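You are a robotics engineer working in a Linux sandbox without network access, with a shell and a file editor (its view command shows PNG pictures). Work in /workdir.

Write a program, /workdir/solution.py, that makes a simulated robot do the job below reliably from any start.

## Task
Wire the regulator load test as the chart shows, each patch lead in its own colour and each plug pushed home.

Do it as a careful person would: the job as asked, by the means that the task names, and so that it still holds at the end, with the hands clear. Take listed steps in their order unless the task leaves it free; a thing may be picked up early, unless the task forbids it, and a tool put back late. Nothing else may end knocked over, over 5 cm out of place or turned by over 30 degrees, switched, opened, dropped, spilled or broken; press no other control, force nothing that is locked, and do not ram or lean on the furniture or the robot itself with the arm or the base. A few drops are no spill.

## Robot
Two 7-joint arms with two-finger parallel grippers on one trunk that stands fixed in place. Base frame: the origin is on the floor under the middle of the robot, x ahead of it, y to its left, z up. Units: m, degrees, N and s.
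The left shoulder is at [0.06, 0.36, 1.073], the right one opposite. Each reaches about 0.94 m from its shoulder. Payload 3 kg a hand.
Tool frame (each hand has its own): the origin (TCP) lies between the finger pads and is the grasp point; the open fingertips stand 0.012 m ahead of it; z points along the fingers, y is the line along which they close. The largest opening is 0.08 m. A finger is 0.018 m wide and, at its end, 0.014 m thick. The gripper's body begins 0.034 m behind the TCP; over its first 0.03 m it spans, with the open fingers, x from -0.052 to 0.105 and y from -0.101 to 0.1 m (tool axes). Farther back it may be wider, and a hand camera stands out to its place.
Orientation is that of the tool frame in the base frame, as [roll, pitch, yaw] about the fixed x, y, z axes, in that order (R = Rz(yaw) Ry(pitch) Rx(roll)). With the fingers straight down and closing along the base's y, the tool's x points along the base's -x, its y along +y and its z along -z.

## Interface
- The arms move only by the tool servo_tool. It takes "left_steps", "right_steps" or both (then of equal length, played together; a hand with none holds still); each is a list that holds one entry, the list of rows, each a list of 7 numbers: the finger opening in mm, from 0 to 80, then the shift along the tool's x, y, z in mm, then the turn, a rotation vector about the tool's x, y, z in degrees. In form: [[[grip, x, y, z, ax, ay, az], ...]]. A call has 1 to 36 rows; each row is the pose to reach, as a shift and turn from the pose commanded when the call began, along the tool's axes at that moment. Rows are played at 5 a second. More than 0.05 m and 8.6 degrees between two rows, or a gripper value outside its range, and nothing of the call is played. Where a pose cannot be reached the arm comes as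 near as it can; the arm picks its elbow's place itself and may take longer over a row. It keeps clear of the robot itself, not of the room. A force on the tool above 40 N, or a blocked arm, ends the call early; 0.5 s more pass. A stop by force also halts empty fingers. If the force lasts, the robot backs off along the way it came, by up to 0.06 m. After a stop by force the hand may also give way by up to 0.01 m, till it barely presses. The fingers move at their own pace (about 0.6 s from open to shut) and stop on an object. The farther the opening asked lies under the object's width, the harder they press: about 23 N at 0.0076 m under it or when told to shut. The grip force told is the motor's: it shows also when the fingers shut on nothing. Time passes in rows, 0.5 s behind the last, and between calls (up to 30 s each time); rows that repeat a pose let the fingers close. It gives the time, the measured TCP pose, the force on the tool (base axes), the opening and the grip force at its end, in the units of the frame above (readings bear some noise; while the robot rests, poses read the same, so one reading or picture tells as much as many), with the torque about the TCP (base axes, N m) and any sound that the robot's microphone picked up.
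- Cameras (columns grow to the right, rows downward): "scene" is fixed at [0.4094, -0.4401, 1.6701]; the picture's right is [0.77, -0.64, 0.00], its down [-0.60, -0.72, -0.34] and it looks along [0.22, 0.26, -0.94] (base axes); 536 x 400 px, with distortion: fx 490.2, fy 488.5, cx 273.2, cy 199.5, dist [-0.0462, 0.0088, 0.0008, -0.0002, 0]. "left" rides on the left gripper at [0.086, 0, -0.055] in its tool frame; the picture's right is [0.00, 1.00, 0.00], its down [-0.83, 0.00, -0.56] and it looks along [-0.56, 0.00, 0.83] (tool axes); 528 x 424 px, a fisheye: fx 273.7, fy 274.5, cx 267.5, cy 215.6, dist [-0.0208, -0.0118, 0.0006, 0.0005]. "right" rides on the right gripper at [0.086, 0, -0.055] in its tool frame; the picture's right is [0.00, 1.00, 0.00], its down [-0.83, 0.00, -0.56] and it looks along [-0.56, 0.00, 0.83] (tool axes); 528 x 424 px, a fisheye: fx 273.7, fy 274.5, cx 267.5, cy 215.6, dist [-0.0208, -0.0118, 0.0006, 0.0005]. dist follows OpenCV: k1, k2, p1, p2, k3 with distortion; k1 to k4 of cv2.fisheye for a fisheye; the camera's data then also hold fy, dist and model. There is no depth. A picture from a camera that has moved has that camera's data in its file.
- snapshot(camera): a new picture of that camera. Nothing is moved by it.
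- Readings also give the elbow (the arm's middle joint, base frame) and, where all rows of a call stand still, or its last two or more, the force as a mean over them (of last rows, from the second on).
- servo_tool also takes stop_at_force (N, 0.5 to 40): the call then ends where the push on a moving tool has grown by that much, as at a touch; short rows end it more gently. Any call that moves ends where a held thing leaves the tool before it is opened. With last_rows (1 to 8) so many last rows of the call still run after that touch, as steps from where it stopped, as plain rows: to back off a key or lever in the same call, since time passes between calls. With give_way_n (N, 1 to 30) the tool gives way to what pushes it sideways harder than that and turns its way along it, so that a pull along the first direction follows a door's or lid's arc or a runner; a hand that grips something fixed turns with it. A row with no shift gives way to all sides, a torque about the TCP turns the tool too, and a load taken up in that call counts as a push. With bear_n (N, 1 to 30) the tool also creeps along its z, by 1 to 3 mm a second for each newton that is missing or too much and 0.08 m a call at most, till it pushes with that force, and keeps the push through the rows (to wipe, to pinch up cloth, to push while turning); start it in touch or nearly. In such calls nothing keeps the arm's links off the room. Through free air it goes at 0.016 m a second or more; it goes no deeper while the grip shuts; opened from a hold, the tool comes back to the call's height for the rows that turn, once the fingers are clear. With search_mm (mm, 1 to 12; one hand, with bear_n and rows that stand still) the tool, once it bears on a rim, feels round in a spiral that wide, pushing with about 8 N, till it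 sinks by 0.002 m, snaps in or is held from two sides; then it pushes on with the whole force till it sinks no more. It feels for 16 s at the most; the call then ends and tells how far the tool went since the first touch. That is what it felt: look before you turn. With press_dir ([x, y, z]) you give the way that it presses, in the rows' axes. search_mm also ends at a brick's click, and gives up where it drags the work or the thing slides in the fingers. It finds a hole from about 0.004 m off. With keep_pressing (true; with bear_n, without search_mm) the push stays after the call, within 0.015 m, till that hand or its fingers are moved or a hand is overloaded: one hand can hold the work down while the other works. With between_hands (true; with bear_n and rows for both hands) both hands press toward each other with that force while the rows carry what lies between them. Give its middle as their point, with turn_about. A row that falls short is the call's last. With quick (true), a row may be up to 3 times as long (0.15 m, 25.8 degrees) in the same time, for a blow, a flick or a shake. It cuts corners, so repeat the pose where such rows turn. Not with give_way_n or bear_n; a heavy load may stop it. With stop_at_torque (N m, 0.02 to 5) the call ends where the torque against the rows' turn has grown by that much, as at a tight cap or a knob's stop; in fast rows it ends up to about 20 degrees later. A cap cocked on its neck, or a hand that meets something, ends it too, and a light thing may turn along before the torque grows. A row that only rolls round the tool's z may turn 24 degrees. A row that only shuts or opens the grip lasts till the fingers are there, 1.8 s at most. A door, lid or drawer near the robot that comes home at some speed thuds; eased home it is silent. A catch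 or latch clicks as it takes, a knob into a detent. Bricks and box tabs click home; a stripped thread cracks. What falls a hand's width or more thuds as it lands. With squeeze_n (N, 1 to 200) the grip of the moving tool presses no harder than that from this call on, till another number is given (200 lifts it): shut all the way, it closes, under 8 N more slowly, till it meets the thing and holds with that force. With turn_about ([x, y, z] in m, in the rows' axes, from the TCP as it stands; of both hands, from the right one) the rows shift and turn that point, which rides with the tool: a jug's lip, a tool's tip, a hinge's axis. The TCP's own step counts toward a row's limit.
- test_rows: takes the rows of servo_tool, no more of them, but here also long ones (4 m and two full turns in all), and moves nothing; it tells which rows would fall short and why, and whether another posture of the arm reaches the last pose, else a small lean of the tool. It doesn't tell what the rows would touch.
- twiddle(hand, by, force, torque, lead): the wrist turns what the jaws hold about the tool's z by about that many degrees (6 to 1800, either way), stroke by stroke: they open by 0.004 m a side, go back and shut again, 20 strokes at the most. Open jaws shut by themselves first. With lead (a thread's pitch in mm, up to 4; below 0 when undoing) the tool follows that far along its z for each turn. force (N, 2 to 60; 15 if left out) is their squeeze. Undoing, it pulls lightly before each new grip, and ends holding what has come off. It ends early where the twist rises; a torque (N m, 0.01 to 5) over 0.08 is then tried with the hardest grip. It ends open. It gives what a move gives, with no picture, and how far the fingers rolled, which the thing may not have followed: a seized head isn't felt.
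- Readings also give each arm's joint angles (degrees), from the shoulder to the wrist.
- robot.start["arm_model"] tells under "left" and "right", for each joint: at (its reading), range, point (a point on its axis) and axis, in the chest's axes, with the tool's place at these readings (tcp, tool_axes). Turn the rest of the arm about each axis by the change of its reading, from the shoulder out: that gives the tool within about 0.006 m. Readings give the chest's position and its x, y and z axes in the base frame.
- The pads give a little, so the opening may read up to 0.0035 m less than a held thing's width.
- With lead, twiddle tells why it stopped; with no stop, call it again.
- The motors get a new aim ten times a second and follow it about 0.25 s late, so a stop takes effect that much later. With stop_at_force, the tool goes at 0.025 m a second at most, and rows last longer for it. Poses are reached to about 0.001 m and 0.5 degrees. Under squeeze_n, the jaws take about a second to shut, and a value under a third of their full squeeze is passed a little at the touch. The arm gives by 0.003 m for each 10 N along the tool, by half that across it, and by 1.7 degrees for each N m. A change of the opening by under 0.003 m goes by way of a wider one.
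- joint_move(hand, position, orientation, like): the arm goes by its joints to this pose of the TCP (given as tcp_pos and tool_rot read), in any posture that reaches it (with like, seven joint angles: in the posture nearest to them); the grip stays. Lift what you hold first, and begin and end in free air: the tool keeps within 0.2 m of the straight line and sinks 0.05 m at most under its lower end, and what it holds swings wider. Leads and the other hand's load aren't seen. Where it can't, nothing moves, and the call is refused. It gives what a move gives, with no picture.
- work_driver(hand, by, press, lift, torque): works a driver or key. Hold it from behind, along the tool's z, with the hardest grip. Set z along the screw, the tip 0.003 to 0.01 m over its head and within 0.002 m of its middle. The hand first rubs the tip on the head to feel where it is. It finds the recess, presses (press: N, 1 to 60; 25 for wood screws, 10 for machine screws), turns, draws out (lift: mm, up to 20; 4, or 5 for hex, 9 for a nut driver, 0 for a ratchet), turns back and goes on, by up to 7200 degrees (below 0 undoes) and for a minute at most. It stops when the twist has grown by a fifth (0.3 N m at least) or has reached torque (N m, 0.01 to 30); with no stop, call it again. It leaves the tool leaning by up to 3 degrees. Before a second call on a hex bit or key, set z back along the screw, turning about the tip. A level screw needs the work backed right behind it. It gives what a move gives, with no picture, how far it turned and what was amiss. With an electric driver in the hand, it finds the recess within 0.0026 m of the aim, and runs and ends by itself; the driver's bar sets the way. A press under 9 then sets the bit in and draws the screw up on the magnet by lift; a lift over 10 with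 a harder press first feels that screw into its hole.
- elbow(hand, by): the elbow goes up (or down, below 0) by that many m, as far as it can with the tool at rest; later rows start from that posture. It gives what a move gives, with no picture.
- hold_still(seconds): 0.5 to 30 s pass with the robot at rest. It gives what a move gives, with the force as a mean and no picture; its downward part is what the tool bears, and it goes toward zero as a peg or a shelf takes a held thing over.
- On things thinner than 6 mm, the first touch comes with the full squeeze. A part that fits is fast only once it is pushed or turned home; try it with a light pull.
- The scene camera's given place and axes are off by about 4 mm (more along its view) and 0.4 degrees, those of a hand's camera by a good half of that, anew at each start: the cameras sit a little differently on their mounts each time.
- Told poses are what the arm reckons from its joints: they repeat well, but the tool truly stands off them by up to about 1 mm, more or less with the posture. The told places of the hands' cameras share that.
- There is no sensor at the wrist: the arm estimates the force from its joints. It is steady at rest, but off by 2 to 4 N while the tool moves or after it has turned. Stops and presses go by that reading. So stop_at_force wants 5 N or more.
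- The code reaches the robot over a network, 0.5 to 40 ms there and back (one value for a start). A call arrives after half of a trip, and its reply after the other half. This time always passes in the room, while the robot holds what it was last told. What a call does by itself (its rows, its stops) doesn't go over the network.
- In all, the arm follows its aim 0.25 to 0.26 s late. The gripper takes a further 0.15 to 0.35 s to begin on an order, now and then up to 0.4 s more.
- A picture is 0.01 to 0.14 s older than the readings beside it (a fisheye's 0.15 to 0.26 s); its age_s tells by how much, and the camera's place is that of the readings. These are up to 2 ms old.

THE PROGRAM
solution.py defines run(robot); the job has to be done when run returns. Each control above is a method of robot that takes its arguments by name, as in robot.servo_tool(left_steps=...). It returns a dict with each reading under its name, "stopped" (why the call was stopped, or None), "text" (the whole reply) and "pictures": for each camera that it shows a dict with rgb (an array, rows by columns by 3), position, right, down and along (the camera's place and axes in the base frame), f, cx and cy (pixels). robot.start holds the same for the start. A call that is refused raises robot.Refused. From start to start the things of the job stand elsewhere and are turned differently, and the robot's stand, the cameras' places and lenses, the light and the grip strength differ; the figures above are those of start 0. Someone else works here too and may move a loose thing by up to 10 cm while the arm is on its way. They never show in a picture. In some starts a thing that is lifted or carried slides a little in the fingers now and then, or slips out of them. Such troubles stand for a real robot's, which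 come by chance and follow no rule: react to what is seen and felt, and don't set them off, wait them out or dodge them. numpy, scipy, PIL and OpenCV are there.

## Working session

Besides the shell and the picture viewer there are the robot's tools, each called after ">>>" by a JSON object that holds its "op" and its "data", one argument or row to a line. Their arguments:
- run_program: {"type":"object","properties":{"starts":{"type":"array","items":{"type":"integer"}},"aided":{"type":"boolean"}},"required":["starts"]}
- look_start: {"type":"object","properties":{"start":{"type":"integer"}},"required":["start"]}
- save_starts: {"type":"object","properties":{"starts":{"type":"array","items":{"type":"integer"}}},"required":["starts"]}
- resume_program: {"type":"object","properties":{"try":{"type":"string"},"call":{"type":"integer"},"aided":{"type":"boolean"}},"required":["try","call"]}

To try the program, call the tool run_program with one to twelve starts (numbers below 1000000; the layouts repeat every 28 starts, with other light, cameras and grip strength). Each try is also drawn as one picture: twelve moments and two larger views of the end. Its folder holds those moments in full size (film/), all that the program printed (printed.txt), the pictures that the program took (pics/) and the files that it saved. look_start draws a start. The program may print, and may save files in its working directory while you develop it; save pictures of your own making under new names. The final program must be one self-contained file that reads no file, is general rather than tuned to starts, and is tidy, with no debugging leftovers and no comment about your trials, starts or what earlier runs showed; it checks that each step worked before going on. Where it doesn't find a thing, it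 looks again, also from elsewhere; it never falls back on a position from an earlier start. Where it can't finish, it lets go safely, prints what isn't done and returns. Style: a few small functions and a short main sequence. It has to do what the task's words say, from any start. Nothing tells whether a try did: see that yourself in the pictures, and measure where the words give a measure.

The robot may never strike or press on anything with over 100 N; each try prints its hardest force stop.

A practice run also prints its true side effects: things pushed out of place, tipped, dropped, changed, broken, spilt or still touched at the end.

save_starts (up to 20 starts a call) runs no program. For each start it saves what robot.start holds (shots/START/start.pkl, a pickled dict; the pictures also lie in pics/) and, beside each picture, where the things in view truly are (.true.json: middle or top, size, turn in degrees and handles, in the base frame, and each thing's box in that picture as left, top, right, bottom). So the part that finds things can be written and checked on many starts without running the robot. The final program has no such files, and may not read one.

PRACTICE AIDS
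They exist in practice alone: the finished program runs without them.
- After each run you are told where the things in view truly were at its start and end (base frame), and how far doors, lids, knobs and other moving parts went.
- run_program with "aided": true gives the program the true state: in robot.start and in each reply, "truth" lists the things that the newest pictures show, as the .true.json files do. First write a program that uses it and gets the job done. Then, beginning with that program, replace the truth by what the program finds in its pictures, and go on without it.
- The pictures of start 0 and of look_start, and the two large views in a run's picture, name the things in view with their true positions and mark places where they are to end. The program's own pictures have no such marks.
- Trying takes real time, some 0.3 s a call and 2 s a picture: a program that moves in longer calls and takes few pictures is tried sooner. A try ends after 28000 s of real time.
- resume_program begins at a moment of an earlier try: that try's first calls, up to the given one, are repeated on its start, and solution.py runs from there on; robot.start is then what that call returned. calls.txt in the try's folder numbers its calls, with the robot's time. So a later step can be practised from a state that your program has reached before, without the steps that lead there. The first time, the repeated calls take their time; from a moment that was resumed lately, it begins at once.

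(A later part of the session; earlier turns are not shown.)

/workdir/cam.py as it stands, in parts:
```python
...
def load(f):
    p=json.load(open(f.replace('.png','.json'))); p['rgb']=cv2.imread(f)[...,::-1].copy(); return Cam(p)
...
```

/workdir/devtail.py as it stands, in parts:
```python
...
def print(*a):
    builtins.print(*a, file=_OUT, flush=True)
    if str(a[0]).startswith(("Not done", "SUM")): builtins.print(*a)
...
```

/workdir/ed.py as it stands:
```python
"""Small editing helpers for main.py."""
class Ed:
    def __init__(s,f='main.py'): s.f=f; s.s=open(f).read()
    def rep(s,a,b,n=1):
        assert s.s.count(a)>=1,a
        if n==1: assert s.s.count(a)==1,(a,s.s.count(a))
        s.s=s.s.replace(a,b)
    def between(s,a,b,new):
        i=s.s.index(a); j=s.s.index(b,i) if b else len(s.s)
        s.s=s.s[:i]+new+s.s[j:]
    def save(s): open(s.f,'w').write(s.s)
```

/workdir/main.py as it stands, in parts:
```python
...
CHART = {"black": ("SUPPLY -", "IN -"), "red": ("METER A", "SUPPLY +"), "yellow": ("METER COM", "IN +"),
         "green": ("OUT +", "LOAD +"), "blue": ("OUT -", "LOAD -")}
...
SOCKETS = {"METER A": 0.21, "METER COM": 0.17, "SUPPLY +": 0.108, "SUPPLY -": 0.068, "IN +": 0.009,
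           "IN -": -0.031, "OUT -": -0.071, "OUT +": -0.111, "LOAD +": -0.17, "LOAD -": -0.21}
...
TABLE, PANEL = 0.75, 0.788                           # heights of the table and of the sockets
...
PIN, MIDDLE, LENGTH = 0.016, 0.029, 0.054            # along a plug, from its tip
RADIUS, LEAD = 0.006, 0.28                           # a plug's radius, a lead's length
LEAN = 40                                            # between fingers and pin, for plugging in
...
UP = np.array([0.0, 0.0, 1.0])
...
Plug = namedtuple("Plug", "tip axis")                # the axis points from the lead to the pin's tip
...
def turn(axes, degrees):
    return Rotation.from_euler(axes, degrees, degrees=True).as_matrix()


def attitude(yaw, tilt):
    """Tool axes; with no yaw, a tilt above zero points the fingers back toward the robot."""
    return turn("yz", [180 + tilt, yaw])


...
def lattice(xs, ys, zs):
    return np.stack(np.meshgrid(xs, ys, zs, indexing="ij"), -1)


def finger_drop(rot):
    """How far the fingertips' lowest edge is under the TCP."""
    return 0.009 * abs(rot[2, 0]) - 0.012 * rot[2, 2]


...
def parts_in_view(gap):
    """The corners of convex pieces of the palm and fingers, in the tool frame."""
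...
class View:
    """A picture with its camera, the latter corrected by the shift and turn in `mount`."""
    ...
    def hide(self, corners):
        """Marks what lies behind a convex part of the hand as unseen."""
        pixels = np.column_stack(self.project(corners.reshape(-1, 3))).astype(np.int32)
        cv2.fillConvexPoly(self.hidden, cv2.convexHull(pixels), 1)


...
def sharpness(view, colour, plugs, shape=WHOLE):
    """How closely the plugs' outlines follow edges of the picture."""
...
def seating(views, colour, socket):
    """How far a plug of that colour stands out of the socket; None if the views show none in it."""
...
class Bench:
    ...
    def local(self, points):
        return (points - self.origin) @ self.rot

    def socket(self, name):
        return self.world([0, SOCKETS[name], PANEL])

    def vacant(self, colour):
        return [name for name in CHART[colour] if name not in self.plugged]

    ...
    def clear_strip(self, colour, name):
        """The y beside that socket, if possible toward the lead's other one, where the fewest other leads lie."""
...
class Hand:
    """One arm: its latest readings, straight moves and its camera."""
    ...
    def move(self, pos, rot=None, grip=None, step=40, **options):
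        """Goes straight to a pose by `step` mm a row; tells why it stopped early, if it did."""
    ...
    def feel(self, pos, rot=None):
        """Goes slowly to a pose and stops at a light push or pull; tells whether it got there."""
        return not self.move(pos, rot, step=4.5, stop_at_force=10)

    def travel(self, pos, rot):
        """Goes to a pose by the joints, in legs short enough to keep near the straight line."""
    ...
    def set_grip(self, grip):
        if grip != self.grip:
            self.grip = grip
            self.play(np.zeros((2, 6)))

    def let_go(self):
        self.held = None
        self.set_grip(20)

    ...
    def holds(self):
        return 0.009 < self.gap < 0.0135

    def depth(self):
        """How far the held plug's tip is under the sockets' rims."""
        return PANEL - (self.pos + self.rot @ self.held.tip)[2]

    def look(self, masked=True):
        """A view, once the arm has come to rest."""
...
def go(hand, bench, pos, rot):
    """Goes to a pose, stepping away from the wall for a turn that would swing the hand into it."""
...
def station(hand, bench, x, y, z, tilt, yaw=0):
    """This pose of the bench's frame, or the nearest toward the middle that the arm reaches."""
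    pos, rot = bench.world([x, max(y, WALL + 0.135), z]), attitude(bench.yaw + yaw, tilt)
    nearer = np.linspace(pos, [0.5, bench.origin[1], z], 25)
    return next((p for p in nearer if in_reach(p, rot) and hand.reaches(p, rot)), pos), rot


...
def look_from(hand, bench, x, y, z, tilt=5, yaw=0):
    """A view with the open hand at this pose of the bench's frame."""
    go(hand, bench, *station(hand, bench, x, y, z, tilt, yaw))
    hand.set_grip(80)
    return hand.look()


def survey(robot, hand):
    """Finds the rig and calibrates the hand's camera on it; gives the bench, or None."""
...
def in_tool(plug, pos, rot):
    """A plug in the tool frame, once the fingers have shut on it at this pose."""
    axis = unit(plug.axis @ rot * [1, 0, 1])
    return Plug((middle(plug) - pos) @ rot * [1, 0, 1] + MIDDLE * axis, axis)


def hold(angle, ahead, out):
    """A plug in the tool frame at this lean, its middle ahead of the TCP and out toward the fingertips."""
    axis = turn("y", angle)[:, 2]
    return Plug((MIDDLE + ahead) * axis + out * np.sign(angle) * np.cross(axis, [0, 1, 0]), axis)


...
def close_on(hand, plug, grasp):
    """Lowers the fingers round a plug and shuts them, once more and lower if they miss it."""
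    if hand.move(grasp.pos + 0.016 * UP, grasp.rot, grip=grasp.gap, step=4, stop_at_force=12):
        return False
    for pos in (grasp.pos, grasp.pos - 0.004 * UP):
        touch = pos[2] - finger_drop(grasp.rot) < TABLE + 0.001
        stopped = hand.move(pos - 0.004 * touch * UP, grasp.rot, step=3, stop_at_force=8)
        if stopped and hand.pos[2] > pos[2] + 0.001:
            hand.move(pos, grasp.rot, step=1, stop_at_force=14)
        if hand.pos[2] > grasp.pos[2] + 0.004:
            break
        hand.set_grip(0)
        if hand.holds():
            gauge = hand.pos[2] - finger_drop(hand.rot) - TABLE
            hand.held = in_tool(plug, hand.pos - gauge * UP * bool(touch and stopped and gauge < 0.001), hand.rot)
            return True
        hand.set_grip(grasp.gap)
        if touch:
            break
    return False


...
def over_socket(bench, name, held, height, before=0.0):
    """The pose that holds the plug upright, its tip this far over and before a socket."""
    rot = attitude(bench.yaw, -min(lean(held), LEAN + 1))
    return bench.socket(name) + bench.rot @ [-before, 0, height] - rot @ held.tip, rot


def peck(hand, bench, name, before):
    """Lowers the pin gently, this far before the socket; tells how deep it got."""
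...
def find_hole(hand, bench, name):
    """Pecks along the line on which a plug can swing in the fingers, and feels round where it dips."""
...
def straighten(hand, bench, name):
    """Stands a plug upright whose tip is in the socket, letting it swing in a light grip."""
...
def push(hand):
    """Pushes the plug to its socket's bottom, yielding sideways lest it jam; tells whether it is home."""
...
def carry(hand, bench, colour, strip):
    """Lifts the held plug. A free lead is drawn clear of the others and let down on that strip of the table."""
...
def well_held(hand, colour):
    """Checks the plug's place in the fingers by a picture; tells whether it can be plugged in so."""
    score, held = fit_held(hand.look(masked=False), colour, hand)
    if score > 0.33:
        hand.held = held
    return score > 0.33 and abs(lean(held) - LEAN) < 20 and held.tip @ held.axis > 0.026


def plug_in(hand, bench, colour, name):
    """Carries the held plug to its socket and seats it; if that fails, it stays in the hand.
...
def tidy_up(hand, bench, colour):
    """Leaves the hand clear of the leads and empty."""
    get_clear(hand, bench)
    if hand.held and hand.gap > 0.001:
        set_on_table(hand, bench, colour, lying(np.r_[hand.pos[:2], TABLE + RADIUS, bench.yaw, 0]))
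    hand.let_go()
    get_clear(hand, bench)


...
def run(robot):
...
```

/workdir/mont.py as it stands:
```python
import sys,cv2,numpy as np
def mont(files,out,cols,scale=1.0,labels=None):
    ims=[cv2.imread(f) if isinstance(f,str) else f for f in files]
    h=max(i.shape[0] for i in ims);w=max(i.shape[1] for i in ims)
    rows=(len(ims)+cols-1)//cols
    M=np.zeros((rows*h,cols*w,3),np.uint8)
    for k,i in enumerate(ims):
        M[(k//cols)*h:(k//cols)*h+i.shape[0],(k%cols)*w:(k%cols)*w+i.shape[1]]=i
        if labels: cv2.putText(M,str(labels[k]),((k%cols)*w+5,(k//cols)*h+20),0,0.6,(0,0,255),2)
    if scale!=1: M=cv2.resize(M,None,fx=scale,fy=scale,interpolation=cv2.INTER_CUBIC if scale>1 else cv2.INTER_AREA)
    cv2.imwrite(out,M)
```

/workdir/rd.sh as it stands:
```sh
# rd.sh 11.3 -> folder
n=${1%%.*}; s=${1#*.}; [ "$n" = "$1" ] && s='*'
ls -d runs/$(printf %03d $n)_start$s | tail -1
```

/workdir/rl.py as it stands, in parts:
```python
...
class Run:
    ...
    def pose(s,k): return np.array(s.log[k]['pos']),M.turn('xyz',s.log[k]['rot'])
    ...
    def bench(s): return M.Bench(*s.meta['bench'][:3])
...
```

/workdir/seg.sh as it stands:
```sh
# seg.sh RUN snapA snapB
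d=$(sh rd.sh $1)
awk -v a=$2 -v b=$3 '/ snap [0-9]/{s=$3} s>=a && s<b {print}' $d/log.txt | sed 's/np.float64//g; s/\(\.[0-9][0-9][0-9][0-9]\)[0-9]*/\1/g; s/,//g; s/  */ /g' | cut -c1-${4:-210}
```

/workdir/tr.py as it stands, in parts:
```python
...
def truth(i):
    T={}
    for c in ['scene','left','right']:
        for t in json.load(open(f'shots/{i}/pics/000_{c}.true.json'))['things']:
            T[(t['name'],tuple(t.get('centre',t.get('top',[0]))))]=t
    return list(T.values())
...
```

View /workdir/v/a.png

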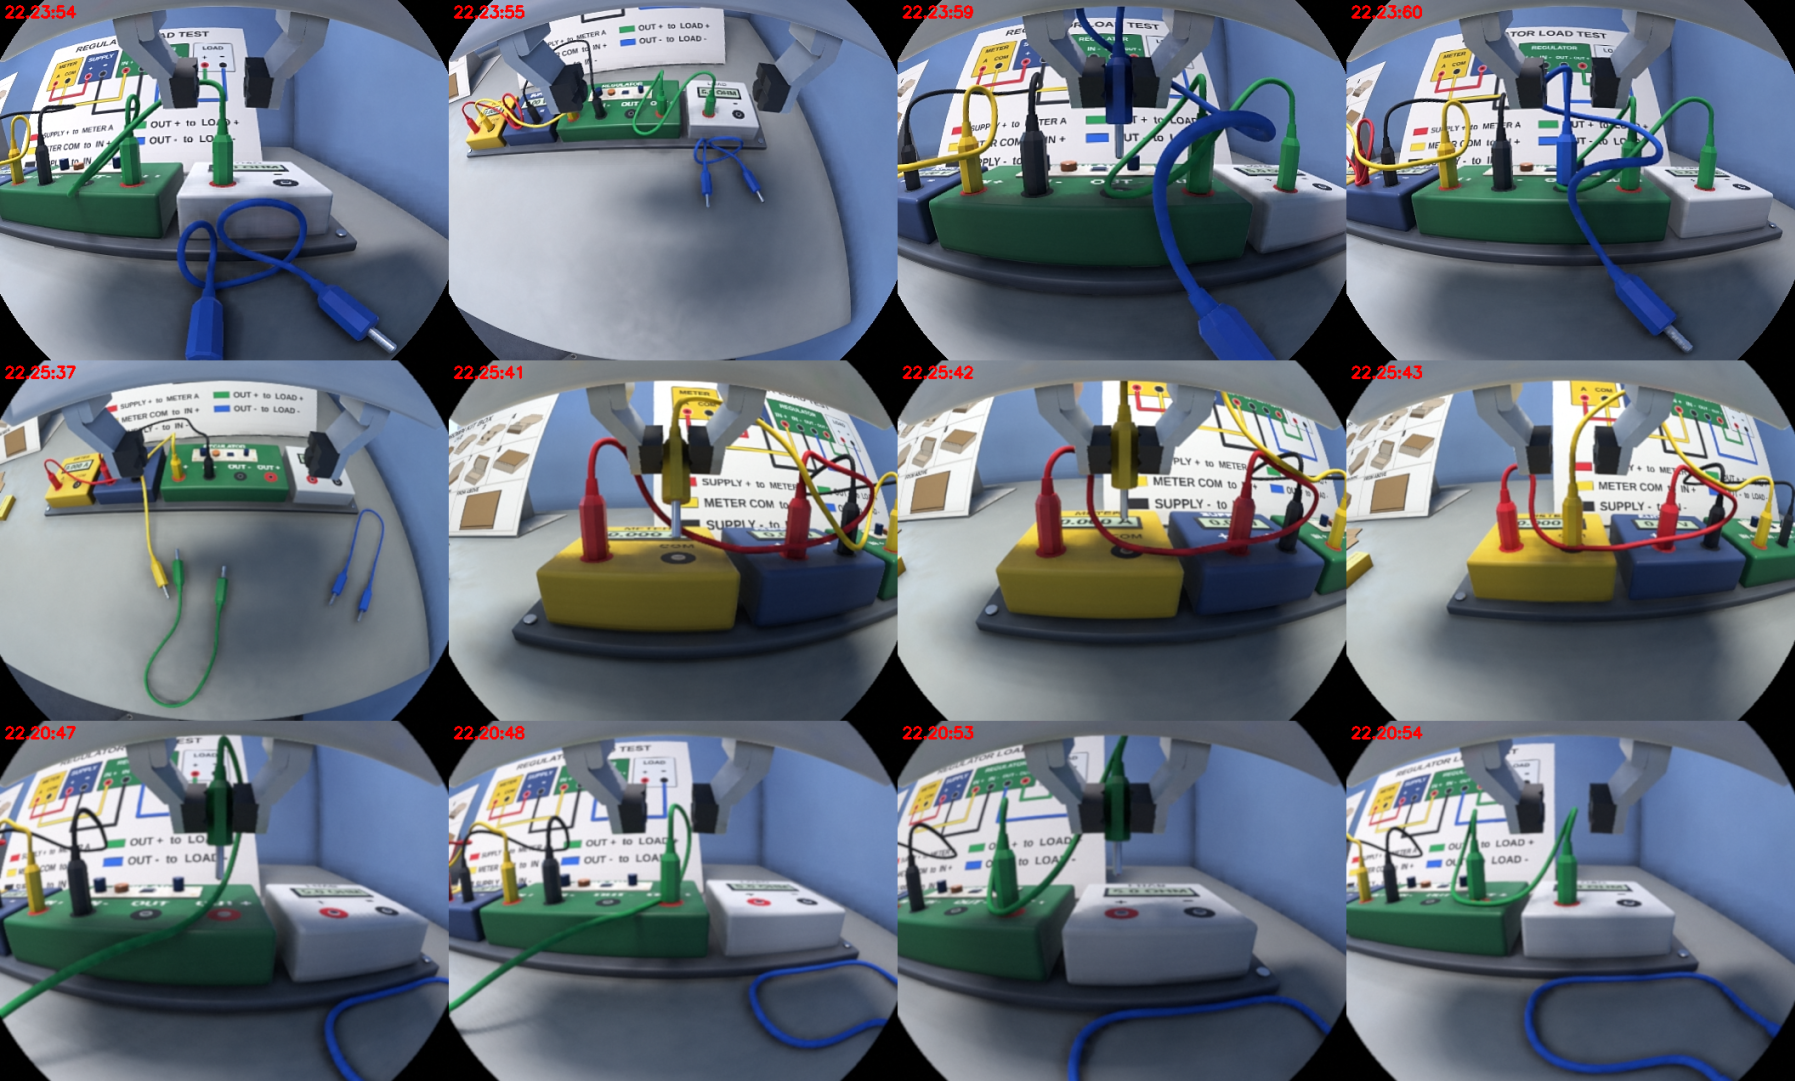

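```bash
cd /workdir && cat > t18.py <<'E'
"""Seating measured from the picture after leave, against truth."""
import sys,numpy as np, main as M, pickle,os,glob
from main import *
from rl import Run
col={n:c for c,e in CHART.items() for n in e}
cases=[]
runs=[ '%d.%s'%(int(os.path.basename(d)[:3]),d.split('start')[1]) for n in sys.argv[1].split(',') for d in glob.glob('runs/%03d_*'%int(n))]
for a in runs:
    try: r=Run(a)
    except Exception as e: print(a,e); continue
    b=r.bench()
    for k,l in enumerate(r.log[:-2]):
        if 0.017<l['gap']<0.023 and l['truth']:
            p=b.local(np.array(l['pos'])); n=min(SOCKETS,key=lambda n:abs(SOCKETS[n]-p[1]))
            z=[t['centre'][2] for t in l['truth'] if t['name']==col[n]+' patch plug' and np.linalg.norm(b.socket(n)[:2]-t['centre'][:2])<0.005]
            cases.append((a,k,n,r.pic(k),r.meta['mount'][:6],r.pose(k),b.socket(n),round((z[0]-0.799)*1000) if z else None))
pickle.dump(cases,open('seat.pkl','wb')); print(len(cases))
E
python3 t18.py 20,21,22
cat > t19.py <<'E'
import pickle,numpy as np
from main import *
col={n:c for c,e in CHART.items() for n in e}
cases=[]
for a,k,n,pic,mount,(p,R),s,z in pickle.load(open('seat.pkl','rb')):
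    v=View(pic,mount)
    for part in parts_in_view(20): v.hide(p+part@R.T)
    cases.append((a,k,n,[v],s,z))
def seat(views,colour,socket,shape):
    out=np.arange(-0.002,0.012,0.0002); tot=0
    tips=lattice(0.0,np.arange(-0.003,0.0031,0.0005),out-PIN).reshape(-1,3)
    plugs=Plug(socket+tips,np.tile(-UP,(len(tips),1)))
    sc=np.mean([sharpness(v,colour,plugs,shape).reshape(-1,len(out)).max(0) for v in views],0)
    return sc.max(),out[sc.argmax()]*1000
top=[[s,r,0,0.85,-0.5] for s,r in ((42.5,5.7),(43.5,5.0),(44.5,4.3),(45.5,3.6))]
side=[[s,6.0,0,1,0] for s in (20,30,39)]+[[48,2.9,0,1,0]]
bot=[[16,1.5,5.8,0,1],[16,3.2,5,0,1],[16,4.6,3.8,0,1]]
for tag,shape in (('top',np.array(top+side)),('both',np.array(top+side+bot))):
    print(tag); R={}
    for a,k,n,V,s,z in cases: R.setdefault(n,[]).append((z,*seat(V,col[n],s,shape),a,k))
    for n,L in R.items():
        A=np.array([(s,o) for z,s,o,*_ in L if z==0])
        print('  %-9s'%n,len(A),'home',np.percentile(A[:,1],[0,10,50,90,100]).round(1),'minscore %.2f'%A[:,0].min(),'out',[(z,round(float(o),1)) for z,s,o,*_ in L if z],'none',[round(float(s),2) for z,s,o,*_ in L if z is None],'odd',[f'{a}:{k}' for z,s,o,a,k in L if z==0 and o>1.7])
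E
python3 t19.py
```

```text
362
top
  IN -      35 home [-1.  -0.6 -0.2  0.6  2. ] minscore 0.66 out [(1, 1.2)] none [] odd ['20.7:12']
  SUPPLY -  39 home [-1.2 -0.6  0.   0.6  1.2] minscore 0.66 out [(1, 0.2)] none [] odd []
  SUPPLY +  31 home [-0.6 -0.2  0.2  0.6  1.4] minscore 0.62 out [(3, 3.8), (1, 1.6)] none [] odd []
  METER A   30 home [-0.4 -0.2  0.2  0.6  0.8] minscore 0.58 out [(1, 1.2), (1, 1.2)] none [] odd []
  IN +      35 home [-0.6  0.   0.4  0.9  1.8] minscore 0.57 out [(1, 1.2)] none [] odd ['22.20:36']
  METER COM 34 home [0.  0.2 0.6 1.  2.4] minscore 0.59 out [(1, 1.8), (3, 2.8), (3, 2.4)] none [] odd ['22.18:36']
  OUT +     38 home [-1.  -0.5  0.   1.   1. ] minscore 0.56 out [(2, 2.2), (2, 1.8), (1, 2.0), (1, 2.0), (1, 2.2), (3, 8.2), (3, 5.8), (3, 3.0), (1, 0.6)] none [] odd []
  OUT -     28 home [-0.8 -0.4  0.1  0.7  2. ] minscore 0.57 out [(1, 1.0), (2, 2.0), (3, 4.0), (3, 3.0)] none [] odd ['22.24:127', '22.22:60']
  LOAD -    34 home [-0.2  0.   0.8  1.5  3.4] minscore 0.56 out [(2, 3.8), (3, 2.8)] none [] odd ['22.14:78', '22.14:84']
  LOAD +    32 home [-0.8 -0.4  0.   0.6  1. ] minscore 0.58 out [(1, 1.2)] none [] odd []
both
  IN -      35 home [-1.2 -0.9 -0.2  0.4  0.6] minscore 0.69 out [(1, 1.0)] none [] odd []
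  SUPPLY -  39 home [-1.4 -0.8  0.   0.4  1.2] minscore 0.63 out [(1, 0.4)] none [] odd []
  SUPPLY +  31 home [-1.2 -0.8 -0.4 -0.2  1.8] minscore 0.61 out [(3, 3.6), (1, 1.4)] none [] odd ['20.4:42']
  METER A   30 home [-1.4 -0.8 -0.6 -0.2  0. ] minscore 0.61 out [(1, 1.0), (1, -0.2)] none [] odd []
  IN +      35 home [-0.4 -0.2  0.2  0.6  1.2] minscore 0.59 out [(1, 1.0)] none [] odd []
  METER COM 34 home [-0.6 -0.5  0.2  0.8  1. ] minscore 0.50 out [(1, 1.4), (3, 3.0), (3, 2.8)] none [] odd []
  OUT +     38 home [-1.   0.7  1.   1.3  1.4] minscore 0.48 out [(2, 2.0), (2, 1.6), (1, 1.4), (1, 1.4), (1, 2.2), (3, 3.8), (3, 3.8), (3, 3.6), (1, 1.6)] none [] odd []
  OUT -     28 home [-0.4 -0.2  0.2  0.6  0.6] minscore 0.58 out [(1, 0.8), (2, 2.2), (3, 4.0), (3, 3.0)] none [] odd []
  LOAD -    34 home [-0.8 -0.3  0.2  0.6  0.8] minscore 0.53 out [(2, 3.0), (3, 2.8)] none [] odd []
  LOAD +    32 home [-0.2  0.4  1.   1.2  1.2] minscore 0.60 out [(1, 1.6)] none [] odd []
```

```bash
cd /workdir && ls; python3 t13.py $(for d in runs/021_* runs/022_*; do b=$(basename $d); printf "%d.%s," $((10#${b:0:3})) ${b#*start}; done | sed 's/,$//')
```

```text
at.py
cal0.npy
cam.py
devtail.py
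e1.py
e2.py
e3.py
e4.py
e5.py
ed.py
kin.py
lg.sh
lib0.py
log.txt
main.py
main_v1.py
main_v2.py
main_v3.py
main_v4.py
main_v5.py
main_v6.py
meas1.py
meas2.py
mk.sh
mkx.py
mm.py
mont.py
pics
rd.sh
rl.py
runs
seat.pkl
seg.sh
sh.py
shots
sl.sh
solution.py
st.sh
start0
t1.py
t10.py
t11.py
t12.py
t13.py
t14.py
t15.py
t16.py
t17.py
t18.py
t19.py
t2.py
t3.py
t4.py
t5.py
t6.py
t7.py
t8.py
t9.py
tr.py
v
cur
  METER A   34 home [-1.4 -0.2  0.8] minscore 0.59 out [] none []
  METER COM 36 home [-0.2  0.8  3.4] minscore 0.61 out [(3, 3.2), (3, 3.6)] none []
  SUPPLY +  35 home [-2.  -0.4  1.6] minscore 0.56 out [] none []
  SUPPLY -  36 home [-2.  -0.8  1. ] minscore 0.62 out [] none []
  IN +      37 home [-0.8  0.4  4.2] minscore 0.59 out [(3, 3.2)] none []
  IN -      37 home [-2.  -0.4  0.6] minscore 0.76 out [] none []
  OUT -     32 home [-1.2  0.1  1. ] minscore 0.64 out [(2, 0.8), (2, 1.0), (2, 1.4), (4, 3.8), (3, 3.2)] none [0.26]
  OUT +     37 home [-2.   0.   0.8] minscore 0.56 out [(3, 3.8)] none []
  LOAD +    37 home [-2.   0.   1.2] minscore 0.50 out [] none []
  LOAD -    37 home [-1.2  0.2  6.8] minscore 0.55 out [] none [0.34]
top
  METER A   34 home [-1.4 -0.2  0.8] minscore 0.59 out [] none []
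  METER COM 36 home [-0.2  0.8  3.4] minscore 0.61 out [(3, 3.2), (3, 3.6)] none []
  SUPPLY +  35 home [-2.  -0.4  1.6] minscore 0.56 out [] none []
  SUPPLY -  36 home [-2.  -0.8  1. ] minscore 0.62 out [] none []
  IN +      37 home [-0.8  0.4  4.2] minscore 0.59 out [(3, 3.2)] none []
  IN -      37 home [-2.  -0.4  0.6] minscore 0.76 out [] none []
  OUT -     32 home [-1.2  0.1  1. ] minscore 0.64 out [(2, 0.8), (2, 1.0), (2, 1.4), (4, 3.8), (3, 3.2)] none [0.26]
  OUT +     37 home [-2.   0.   0.8] minscore 0.56 out [(3, 3.8)] none []
  LOAD +    37 home [-2.   0.   1.2] minscore 0.50 out [] none []
  LOAD -    37 home [-1.2  0.2  6.8] minscore 0.55 out [] none [0.34]
both
  METER A   34 home [-1.  -0.4  0. ] minscore 0.62 out [] none []
  METER COM 36 home [-1.2 -0.6  3.2] minscore 0.50 out [(3, 2.8), (3, 2.8)] none []
  SUPPLY +  35 home [-1.2 -0.4  0.2] minscore 0.57 out [] none []
  SUPPLY -  36 home [-1.8 -0.2  0.8] minscore 0.64 out [] none []
  IN +      37 home [-1.4  0.   2. ] minscore 0.58 out [(3, 2.8)] none []
  IN -      37 home [-1.2 -0.2  0.2] minscore 0.75 out [] none []
  OUT -     32 home [-0.2  0.2  0.8] minscore 0.65 out [(2, 1.6), (2, 1.8), (2, 1.8), (4, 4.4), (3, 3.6)] none [0.29]
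  OUT +     37 home [-2.   1.6  2.6] minscore 0.52 out [(3, 3.8)] none []
  LOAD +    37 home [-1.8  1.4  2.6] minscore 0.51 out [] none []
  LOAD -    37 home [-0.8  0.   0.8] minscore 0.56 out [] none [0.35]
```

```bash
cd /workdir && sh seg.sh 22.23 59 61 170 | head -50; grep -n "snap 60\|snap 43" runs/022_start23/log.txt runs/022_start25/log.txt;  grep -n "snap 48" runs/022_start20/log.txt; sed -n 1,5p runs/022_start23/calls.txt; grep -n snapshot runs/022_start23/calls.txt | sed -n 60,62p
```

```text
 #538 snap 59
 held fit [(0.581 [1.5 0.0 -0.2 -0.8]) (0.547 [1.1 -1.4 -7.3 -0.8])]
 TRUE prior blue err [-0.9 -0.1 1.9] pitch 88.3 true 90 yaw -5.3 true 0
 TRUE held blue err [-0.9 -0.8 0.3] pitch 88.5 true 90 yaw -5.8 true 0
 #539 t809 servo [0.706 -0.252 0.8288] [179.8 41.1 179.8] F [-0.1 1.1 3.0] gap 0.0114 q [30 40 -21 124 -4 -22 23] 
 #540 t809 servo [0.7054 -0.2511 0.827] [-179.9 40.6 -180.0] F [0.0 0.6 2.4] gap 0.0114 q [30 40 -21 124 -4 -22 23] 
 #541 t811 servo [0.7049 -0.251 0.8159] [-179.5 40.8 -179.7] F [-0.3 1.4 3.1] gap 0.0114 q [30 42 -21 124 -3 -23 23] {'stop_at_force': 7} 
 pecks [7.8]
 #542 t812 servo [0.7048 -0.251 0.8145] [-179.6 40.9 -179.7] F [-1.8 2.5 4.4] gap 0.0114 q [30 42 -21 124 -3 -23 23] 
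 #543 t812 servo [0.7048 -0.2509 0.8133] [-179.5 41.1 -179.8] F [-1.0 0.4 7.5] gap 0.0114 q [31 43 -21 124 -3 -24 23] 
 #544 t813 servo [0.7046 -0.2509 0.8124] [-179.5 41.2 -179.8] F [-1.6 0.2 9.9] gap 0.0114 q [31 43 -21 124 -3 -24 23] 
 #545 t814 servo [0.7047 -0.2508 0.8108] [-179.6 41.3 -179.8] F [-3.5 0.5 11.8] gap 0.0114 q [31 43 -21 123 -3 -24 23] 
 #546 t815 servo [0.7047 -0.2511 0.8102] [-179.7 41.4 -179.9] F [-3.7 -0.1 15.2] gap 0.0114 q [30 43 -21 123 -3 -24 23] 
 #547 t815 servo [0.7049 -0.2512 0.8093] [-179.9 41.6 180.0] F [-2.1 0.1 15.3] gap 0.0114 q [30 44 -21 123 -3 -25 23] snap 
 #548 t816 servo [0.7048 -0.2512 0.8093] [-179.9 41.8 179.9] F [-2.4 -1.3 19.5] gap 0.0114 q [30 44 -21 123 -2 -25 23] 
 #549 t817 servo [0.7047 -0.2513 0.8092] [180.0 42.1 179.9] F [-0.8 -1.2 22.6] gap 0.0114 q [30 44 -21 123 -2 -26 23] 
 pushed 8 14.3 [-0.8 -1.8 20.2] ['snap']
 #550 t818 servo [0.705 -0.2512 0.8111] [-179.6 41.1 -179.8] F [-2.0 0.3 2.4] gap 0.0114 q [30 43 -21 123 -3 -24 23] 
 #551 t820 servo [0.7049 -0.2512 0.8111] [-179.6 41.1 -179.8] F [-0.9 -0.3 -2.4] gap 0.0205 q [30 43 -21 123 -3 -24 23] 
 #552 t823 servo [0.673 -0.2518 0.8488] [-179.4 40.8 -179.6] F [2.2 2.1 2.7] gap 0.0205 q [35 35 -24 132 -1 -23 21] {'stop_at_force': 10} 
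 #553 t824 hold_ [0.673 -0.2518 0.8486] [-179.4 40.7 -179.6] F [2.3 2.2 2.7] gap 0.0205 q [35 35 -24 132 -1 -23 21] {'seconds': 0.6} 
 #554 snap 60
 #555 t827 servo [0.6228 -0.2516 0.884] [-179.8 25.3 -179.9] F [0.3 -1.6 -0.7] gap 0.0205 q [30 18 -19 138 -5 0 18] {'stop_at_force': 10} 
 #556 t831 servo [0.5738 -0.252 0.9201] [179.9 10.3 -179.9] F [-2.1 1.4 0.5] gap 0.0205 q [27 6 -15 139 -1 24 13] {'stop_at_force': 10} 
== blue ['IN +' 'IN -' 'LOAD +' 'METER A' 'METER COM' 'OUT +' 'OUT -' 'SUPPLY +' 'SUPPLY -'] True
 #557 t832 joint [0.5827 -0.1918 0.9403] [-180.0 -4.8 -179.9] F [-1.5 -1.8 -0.8] gap 0.0205 q [12 12 5 123 0 50 17] 
 #558 t834 servo [0.5827 -0.1919 0.9403] [-180.0 -4.8 -179.9] F [-1.7 -1.7 -0.1] gap 0.0801 q [12 12 5 123 0 50 17] 
 #559 t835 hold_ [0.5827 -0.1919 0.9403] [-180.0 -4.8 -179.9] F [-1.6 -1.8 0.1] gap 0.0801 q [12 12 5 123 0 50 17] {'seconds': 0.6} 
runs/022_start23/log.txt:579:    #386 snap 43
runs/022_start23/log.txt:811:    #554 snap 60
runs/022_start25/log.txt:661:    #447 snap 43
runs/022_start25/log.txt:904:    #624 snap 60
615:    #397 snap 48
1 2.8 s servo_tool
2 4.6 s joint_move
3 5.9 s joint_move
4 7.0 s hold_still
5 7.0 s snapshot
538:538 807.1 s snapshot
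554:554 823.7 s snapshot
560:560 834.9 s snapshot
```

```bash
cd /workdir && cat mkx.py | head -40; cat > p1.py <<'E'
from ed import Ed
e=Ed()
e.rep('''SEATED = np.array([[s, 6, 0, 1, 0] for s in (20, 30, 39)] + [[48, 2.9, 0, 1, 0]]
''','''SEATED = np.array([[s, 6, 0, 1, 0] for s in (20, 30, 39)] + [[48, 2.9, 0, 1, 0]]
                  + [[16, side, np.sqrt(36 - side ** 2), 0, 1] for side in (1.5, 3.2, 4.6)]
''')
e.rep('stands out of the socket; None if','stands out of the socket; NaN if')
e.rep('if scores.max() > 0.45 else None','if scores.max() > 0.42 else np.nan')
e.rep('''        self.last_seen, self.tolerance = dict.fromkeys(CHART, self.origin), dict.fromkeys(SOCKETS, 0.002)
''','''        self.last_seen, self.proud = dict.fromkeys(CHART, self.origin), dict.fromkeys(SOCKETS, False)
''')
e.rep('''RADIUS, LEAD = 0.006, 0.28                           # a plug's radius, a lead's length
''','''RADIUS, LEAD = 0.006, 0.28                           # a plug's radius, a lead's length
PROUD = 0.0019                                       # a plug that is seen to stand out more isn't home
''')
e.between('def regrip(','def carry(','''def full_hold():
    return hold(LEAN - 8, 0.005, 0.002)


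def face(hand, bench, name):
    """Brings the hand close before the plug in a socket."""
    pos, rot = over_socket(bench, name, full_hold(), -PIN)
    hand.let_go()
    go(hand, bench, *station(hand, bench, -0.13, SOCKETS[name], 0.88, -15))
    hand.travel(pos - 0.05 * rot[:, 2], rot)


def regrip(hand, bench, name, sunk):
    """Takes a full hold of a plug that stands this deep in its socket; tells whether it is there."""
    hand.let_go()
    for _ in range(2):
        hand.feel(*over_socket(bench, name, full_hold(), -sunk))
    hand.tare, hand.held = hand.force, full_hold()
    hand.set_grip(0)
    return hand.holds()


def leave(hand):
    """Lets go of a plug in its socket and backs off along the fingers, where no lead can hook them."""
    hand.let_go()
    hand.feel(hand.pos - 0.05 * hand.rot[:, 2])


def brush(hand, bench, name):
    """Sweeps the pin across the socket, to shove off a lead that would get under the plug."""
    pos, rot = over_socket(bench, name, hand.held, 0.0005)
    for x, y in ((0, 0), (0, 9), (0, -9), (0, 0), (16, 0), (-20, 0)):
        hand.feel(pos + bench.rot @ [x, y, 0] / 1000, rot)


def insert(hand, bench, name):
    """Puts the held plug into the socket under it; tells whether it was felt to go home."""
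    hand.heard = ""
    if not find_hole(hand, bench, name):
        return False
    straighten(hand, bench, name)
    return push(hand) or regrip(hand, bench, name, min(hand.depth(), 0.012)) and push(hand)


def draw(hand):
    hand.move(hand.pos + (hand.depth() + 0.018) * UP, step=3)


def seat(hand, bench, colour, name):
    """Inserts the held plug till it is seen to be home; if it won't go in, it stays in the hand."""
    for attempt in range(4):
        if not (hand.holds() and well_held(hand, colour)):
            return
        if attempt:
            brush(hand, bench, name)
        if insert(hand, bench, name):
            leave(hand)
            out = seating([hand.look()], colour, bench.socket(name))
            bench.proud[name] = out > PROUD
            if not (bench.proud[name] and attempt < 3 and regrip(hand, bench, name, PIN - out)):
                bench.plugged.add(name)
                return
        draw(hand)


''')
i=e.s.index('def well_held('); j=e.s.index('def plug_in(')
wh=e.s[i:j]; e.s=e.s[:i]+e.s[j:]
e.rep('def peck(',wh+'def peck(')
e.between('def plug_in(','# ---------------------------------------------------------------- the job','''def plug_in(hand, bench, colour, name):
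    """Carries the held plug to its socket, from the side where a free lead is to trail, and seats it."""
    strip = bench.clear_strip(colour, name)
    side = 0.05 * np.sign(strip - SOCKETS[name]) * (len(bench.vacant(colour)) - 1)
    carry(hand, bench, colour, strip)
    if hand.holds():
        go(hand, bench, *station(hand, bench, -0.13, SOCKETS[name] + side, 0.857, -15))
        hand.travel(*over_socket(bench, name, hand.held, 0.018))
        seat(hand, bench, colour, name)


def recheck(hand, bench, colour, name):
    """Looks closely at a socket; strikes off a plug that has come out, and reseats one that stands proud."""
    face(hand, bench, name)
    out = seating([hand.look()], colour, bench.socket(name))
    if not out <= PROUD:
        bench.plugged.remove(name)
        if regrip(hand, bench, name, PIN - np.nan_to_num(out)):
            draw(hand)
            seat(hand, bench, colour, name)


''')
e.rep('''        there = regrip(hand, bench, name, PIN)
        bench.plugged.remove(name)
        if there:
            hand.move(hand.pos + 0.035 * UP, step=2)
''','''        face(hand, bench, name)
        bench.plugged.remove(name)
        if regrip(hand, bench, name, PIN):
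            draw(hand)
''')
e.between('def wire(','def run(','''def attempt(step, hand, bench, colour, *details):
    """Does a step as far as it goes, then tidies up."""
    with suppress(Blocked):
        step(hand, bench, colour, *details)
    with suppress(Blocked):
        tidy_up(hand, bench, colour)


def wire(hand, bench):
    """Works through the leads; one that keeps failing waits till the others have had their turn."""
    tries = Counter()
    while todo := [colour for colour in CHART if bench.vacant(colour) and tries[colour] < 12]:
        colour = min(todo, key=lambda lead: tries[lead] // 7)
        tries[colour] += 1
        before = len(bench.plugged)  # DEV
        attempt(start_over if tries[colour] == 6 else advance, hand, bench, colour)
        print("==", colour, sorted(bench.plugged), len(bench.plugged) > before)  # DEV


def inspect(hand, bench):
    """Looks along the sockets, and closely at each plug that doesn't seem to be home."""
    views = [look_from(hand, bench, -0.15, y, 0.86, -25) for y in np.linspace(-0.2, 0.2, 5)]
    for colour, name in [(colour, name) for colour in CHART for name in CHART[colour] if name in bench.plugged]:
        if not seating(views, colour, bench.socket(name)) <= PROUD + 0.0004:
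            attempt(recheck, hand, bench, colour, name)


''')
e.s=e.s.replace('''    for attempt in range(4):
        if not (hand.holds() and well_held(hand, colour)):
            return
        if attempt:''','''    for retries in range(4):
        if not (hand.holds() and well_held(hand, colour)):
            return
        if retries:''').replace('and attempt < 3 and','and retries < 3 and')
e.between('def run(',None,'''def run(robot):
    Hand(robot, "left").move(np.array([0.38, 0.5, 1.1]), attitude(0, 0))
    hand = Hand(robot, "right")
    bench = survey(robot, hand)
    if bench is None:
        print("Not done: the test rig wasn't found.")
        return
    for _ in range(3):
        wire(hand, bench)
        with suppress(Blocked):
            inspect(hand, bench)
            if not bench.undone():
                break
    with suppress(Blocked):
        go(hand, bench, *station(hand, bench, -0.2, 0, 0.95, -15))
    for colour, name in bench.undone():
        print(f"Not done: the {colour} lead isn't home in {name}.")
''')
e.rep('''    def seated(self):
''','''    def undone(self):
        return [(colour, name) for colour in CHART for name in CHART[colour]
                if name not in self.plugged or self.proud[name]]

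    def seated(self):
''')
e.save()
E
python3 p1.py && python3 -c "import main"
```

```text
"""mkx.py expfile RUN:snap,RUN:snap... : builds an experiment(robot, hand, bench, info) for resume_program; prints the call numbers."""
import sys,numpy as np, main as M
from rl import Run
cases=[]
for a in sys.argv[2].split(','):
    run,k=a.split(':'); r=Run(run); k=int(k); l=r.log[k]; b=r.bench(); pl=set()
    for line in open(r.d+'/log.txt'):
        if ' snap %d\n'%k in line: break
        if line.startswith('==') and 'True' in line: pl.add(' '.join(line.split()[2:4]))
    cases.append(dict(tag=a,pos=list(l['pos']),mount=r.meta['mount'].tolist(),bench=[float(x) for x in r.meta['bench'][:3]],plugged=sorted(pl),colour=l.get('colour'),held=[x.tolist() for x in l.get('held',[])]))
    print(r.d[5:],'call',l['n'])
s=open('main.py').read()+open('devtail.py').read()+open(sys.argv[1]).read()+f'''
def _run(robot):
    hand = Hand(robot, "right")
    info = min({cases}, key=lambda c: np.linalg.norm(hand.pos - c["pos"]))
    hand.mount = np.array(info["mount"]); bench = Bench(*info["bench"]); hand.arm.wall = bench.origin[1] + WALL
    _META.update(mount=hand.mount, bench=info["bench"])
    bench.plugged = set(info["plugged"]); hand.grip = 0 if hand.holds() else round(hand.gap * 1000)
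    info["name"] = min(SOCKETS, key=lambda n: np.linalg.norm(bench.socket(n) - hand.pos))
    if info["held"]: info["held"] = Plug(*map(np.array, info["held"]))
    print("SUM", info["tag"])
    experiment(robot, hand, bench, info)
'''
open('solution.py','w').write(s)
```

```bash
cd /workdir && cat > p2.py <<'E'
from ed import Ed
e=Ed()
e.rep('''    hand.tare, hand.held = hand.force, full_hold()
    hand.set_grip(0)
''','''    hand.tare, hand.held = hand.force, full_hold()
    hand.set_grip(0)
    if not hand.holds():
        hand.set_grip(20)
''')
e.rep('if hand.held and hand.gap > 0.001:','if hand.held and 0.001 < hand.gap < 0.017:')
e.rep('''def brush(''','''def gauge(hand, bench, colour, name):
    """Sees from close by how far a plug stands out of its socket, and notes whether that is too far."""
    out = seating([hand.look()], colour, bench.socket(name))
    bench.proud[name] = out > PROUD
    return out


def brush(''')
e.rep('''            out = seating([hand.look()], colour, bench.socket(name))
            bench.proud[name] = out > PROUD
            if not''','''            out = gauge(hand, bench, colour, name)
            if not''')
e.rep('''    face(hand, bench, name)
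    out = seating([hand.look()], colour, bench.socket(name))
''','''    face(hand, bench, name)
    out = gauge(hand, bench, colour, name)
''')
e.rep("        if not seating(views,","        if bench.proud[name] or not seating(views,")
e.rep('''            gauge = hand.pos[2] - finger_drop(hand.rot) - TABLE
            hand.held = in_tool(plug, hand.pos - gauge * UP * bool(touch and stopped and gauge < 0.001), hand.rot)''','''            error = hand.pos[2] - finger_drop(hand.rot) - TABLE
            hand.held = in_tool(plug, hand.pos - error * UP * bool(touch and stopped and error < 0.001), hand.rot)''')
e.save()
e=Ed('mkx.py')
e.rep("if line.startswith('==') and 'True' in line: pl.add(' '.join(line.split()[2:4]))","if line.startswith('=='): pl=set(eval(line[line.index('['):line.index(']')+1]))")
e.save()
E
python3 p2.py
cat > e6.py <<'E'
def experiment(robot, hand, bench, info):
    name = info["name"]; colour = next(c for c in CHART if name in CHART[c])
    out = gauge(hand, bench, colour, name)
    regrip(hand, bench, name, PIN - out); draw(hand)
    for retries in range(1, 4):
        if not (hand.holds() and well_held(hand, colour)):
            return
        brush(hand, bench, name)
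        hand.look()
        if insert(hand, bench, name):
            leave(hand)
            out = gauge(hand, bench, colour, name)
            print("SUM out", out)
            if not (bench.proud[name] and retries < 3 and regrip(hand, bench, name, PIN - out)):
                bench.plugged.add(name)
                return
        draw(hand)
E
python3 mkx.py e6.py 22.23:60,22.25:43,22.20:48; python3 - <<'E'
import pickle
print([(a,k,n,z) for a,k,n,_,_,_,_,z in pickle.load(open('/workdir/seat.pkl','rb')) if z])
E
```

```text
022_start23 call 554
022_start25 call 447
022_start20 call 397
[('20.5', 36, 'SUPPLY +', 3), ('20.5', 67, 'OUT +', 2), ('20.5', 86, 'OUT +', 2), ('20.5', 92, 'OUT +', 1), ('20.5', 98, 'OUT +', 1), ('20.10', 59, 'OUT +', 1), ('20.10', 82, 'OUT +', 3), ('20.10', 102, 'OUT +', 3), ('20.10', 131, 'OUT +', 3), ('20.12', 253, 'LOAD -', 2), ('20.12', 259, 'OUT -', 1), ('20.12', 265, 'LOAD -', 3), ('20.7', 63, 'METER COM', 1), ('20.2', 54, 'SUPPLY +', 1), ('21.16', 74, 'IN +', 1), ('21.15', 39, 'METER A', 1), ('21.15', 69, 'OUT -', 2), ('22.23', 60, 'OUT -', 3), ('22.23', 72, 'OUT -', 3), ('22.27', 12, 'IN -', 1), ('22.20', 48, 'OUT +', 1), ('22.26', 30, 'METER A', 1), ('22.25', 18, 'SUPPLY -', 1), ('22.25', 43, 'METER COM', 3), ('22.25', 77, 'METER COM', 3), ('22.22', 48, 'LOAD +', 1)]
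```

>>> {"op": "resume_program", "data": {
  "try": "022_start23",
  "call": 554,
  "aided": true
}}

```text
start 23: the program ran to its end; ended at 937 s after 115 calls; force stops 0; side effects: lt blue lead a is still touched; lt blue lead is still touched; picture: runs/023_start23/film.png
truly, at the start (base frame, m): yellow patch lead middle [0.633, 0.021, 0.753]; yellow patch plug middle [0.575, 0.1, 0.756], turned -128.0 degrees; yellow patch plug middle [0.548, 0.065, 0.756], turned -128.0 degrees; green patch lead middle [0.617, -0.045, 0.753]; green patch plug middle [0.531, 0.0, 0.756], turned -105.0 degrees; green patch plug middle [0.52, -0.043, 0.756], turned -105.0 degrees; black patch lead middle [0.579, -0.084, 0.754]; black patch plug middle [0.488, -0.118, 0.756], turned -56.0 degrees; black patch plug middle [0.512, -0.154, 0.756], turned -57.0 degrees; red patch lead middle [0.644, -0.263, 0.753]; red patch plug middle [0.56, -0.237, 0.756], turned -86.0 degrees; red patch plug middle [0.562, -0.28, 0.756], turned -86.0 degrees; blue patch lead middle [0.664, -0.347, 0.766]; blue patch plug middle [0.616, -0.336, 0.756], turned -82.0 degrees; blue patch plug middle [0.622, -0.379, 0.756], turned -82.0 degrees; logic analyser middle [0.59, 0.23, 0.758], turned 7.0 degrees
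truly, at the end (base frame, m): yellow patch lead middle [0.706, -0.112, 0.826]; yellow patch plug middle [0.714, -0.01, 0.799], turned 91.0 degrees; yellow patch plug middle [0.714, -0.171, 0.799], turned -90.0 degrees; green patch lead middle [0.717, -0.289, 0.821]; green patch plug middle [0.714, -0.291, 0.799], turned -88.0 degrees; green patch plug middle [0.714, -0.35, 0.799], turned 136.0 degrees; black patch lead middle [0.765, -0.16, 0.848]; black patch plug middle [0.714, -0.112, 0.799], turned -135.0 degrees; black patch plug middle [0.714, -0.211, 0.799], turned -90.0 degrees; red patch lead middle [0.72, -0.042, 0.815]; red patch plug middle [0.714, 0.03, 0.799], turned 135.0 degrees; red patch plug middle [0.714, -0.072, 0.799], turned -90.0 degrees; blue patch lead middle [0.7, -0.27, 0.837]; blue patch plug middle [0.715, -0.252, 0.831], turned -89.0 degrees; blue patch plug middle [0.65, -0.295, 0.759], turned -51.0 degrees; wiring chart middle [0.965, -0.189, 0.883], turned -85.0 degrees
truly, parts that move: brown kit box inner wall turns from 90 (shut) to 0 (open) degrees: 0 at the start, 0 to 0 on the way, 0 at the end
SUM 22.23:60
SUM z [0.759, 0.831] 10
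SUM cpu 2 calls 115 pics 9
```

>>> {"op": "resume_program", "data": {
  "try": "022_start25",
  "call": 447,
  "aided": true
}}

```text
start 25: the program ran to its end; ended at 690 s after 35 calls; force stops 0; side effects: none; picture: runs/024_start25/film.png
truly, at the start (base frame, m): yellow patch lead middle [0.643, -0.036, 0.753]; yellow patch plug middle [0.582, 0.042, 0.756], turned -112.0 degrees; yellow patch plug middle [0.565, 0.002, 0.756], turned -112.0 degrees; green patch lead middle [0.689, -0.22, 0.778]; green patch plug middle [0.606, -0.183, 0.756], turned -98.0 degrees; green patch plug middle [0.599, -0.227, 0.756], turned -98.0 degrees; black patch lead middle [0.604, -0.18, 0.753]; black patch plug middle [0.507, -0.179, 0.756], turned -78.0 degrees; black patch plug middle [0.516, -0.222, 0.756], turned -78.0 degrees; red patch lead middle [0.654, -0.322, 0.753]; red patch plug middle [0.577, -0.312, 0.756], turned -78.0 degrees; red patch plug middle [0.586, -0.356, 0.756], turned -78.0 degrees; blue patch lead middle [0.641, -0.487, 0.753]; blue patch plug middle [0.573, -0.418, 0.756], turned -123.0 degrees; blue patch plug middle [0.549, -0.455, 0.756], turned -123.0 degrees; logic analyser middle [0.59, 0.18, 0.758], turned 7.0 degrees
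truly, at the end (base frame, m): yellow patch lead middle [0.722, -0.137, 0.851]; yellow patch plug middle [0.714, -0.06, 0.799], turned -138.0 degrees; yellow patch plug middle [0.714, -0.221, 0.799], turned -89.0 degrees; green patch lead middle [0.505, -0.234, 0.76]; green patch plug middle [0.577, -0.277, 0.756], turned 84.0 degrees; green patch plug middle [0.602, -0.255, 0.756], turned 79.0 degrees; black patch lead middle [0.763, -0.206, 0.831]; black patch plug middle [0.714, -0.162, 0.8], turned -135.0 degrees; black patch plug middle [0.714, -0.261, 0.799], turned -91.0 degrees; red patch lead middle [0.705, -0.093, 0.811]; red patch plug middle [0.714, -0.02, 0.799], turned 135.0 degrees; red patch plug middle [0.714, -0.122, 0.799], turned -91.0 degrees; blue patch lead middle [0.641, -0.489, 0.753]; blue patch plug middle [0.574, -0.419, 0.756], turned -126.0 degrees; blue patch plug middle [0.549, -0.455, 0.756], turned -123.0 degrees; fuse pack middle [0.71, 0.175, 0.758], turned -4.0 degrees
truly, parts that move: brown kit box left front ear turns from 90 (shut) to 0 (open) degrees: -0 at the start, -0 to -0 on the way, -0 at the end
SUM 22.25:43
SUM out 0.00040000000000000105
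SUM z [0.756, 0.756, 0.756, 0.756, 0.8] 10
SUM cpu 1 calls 35 pics 6
```

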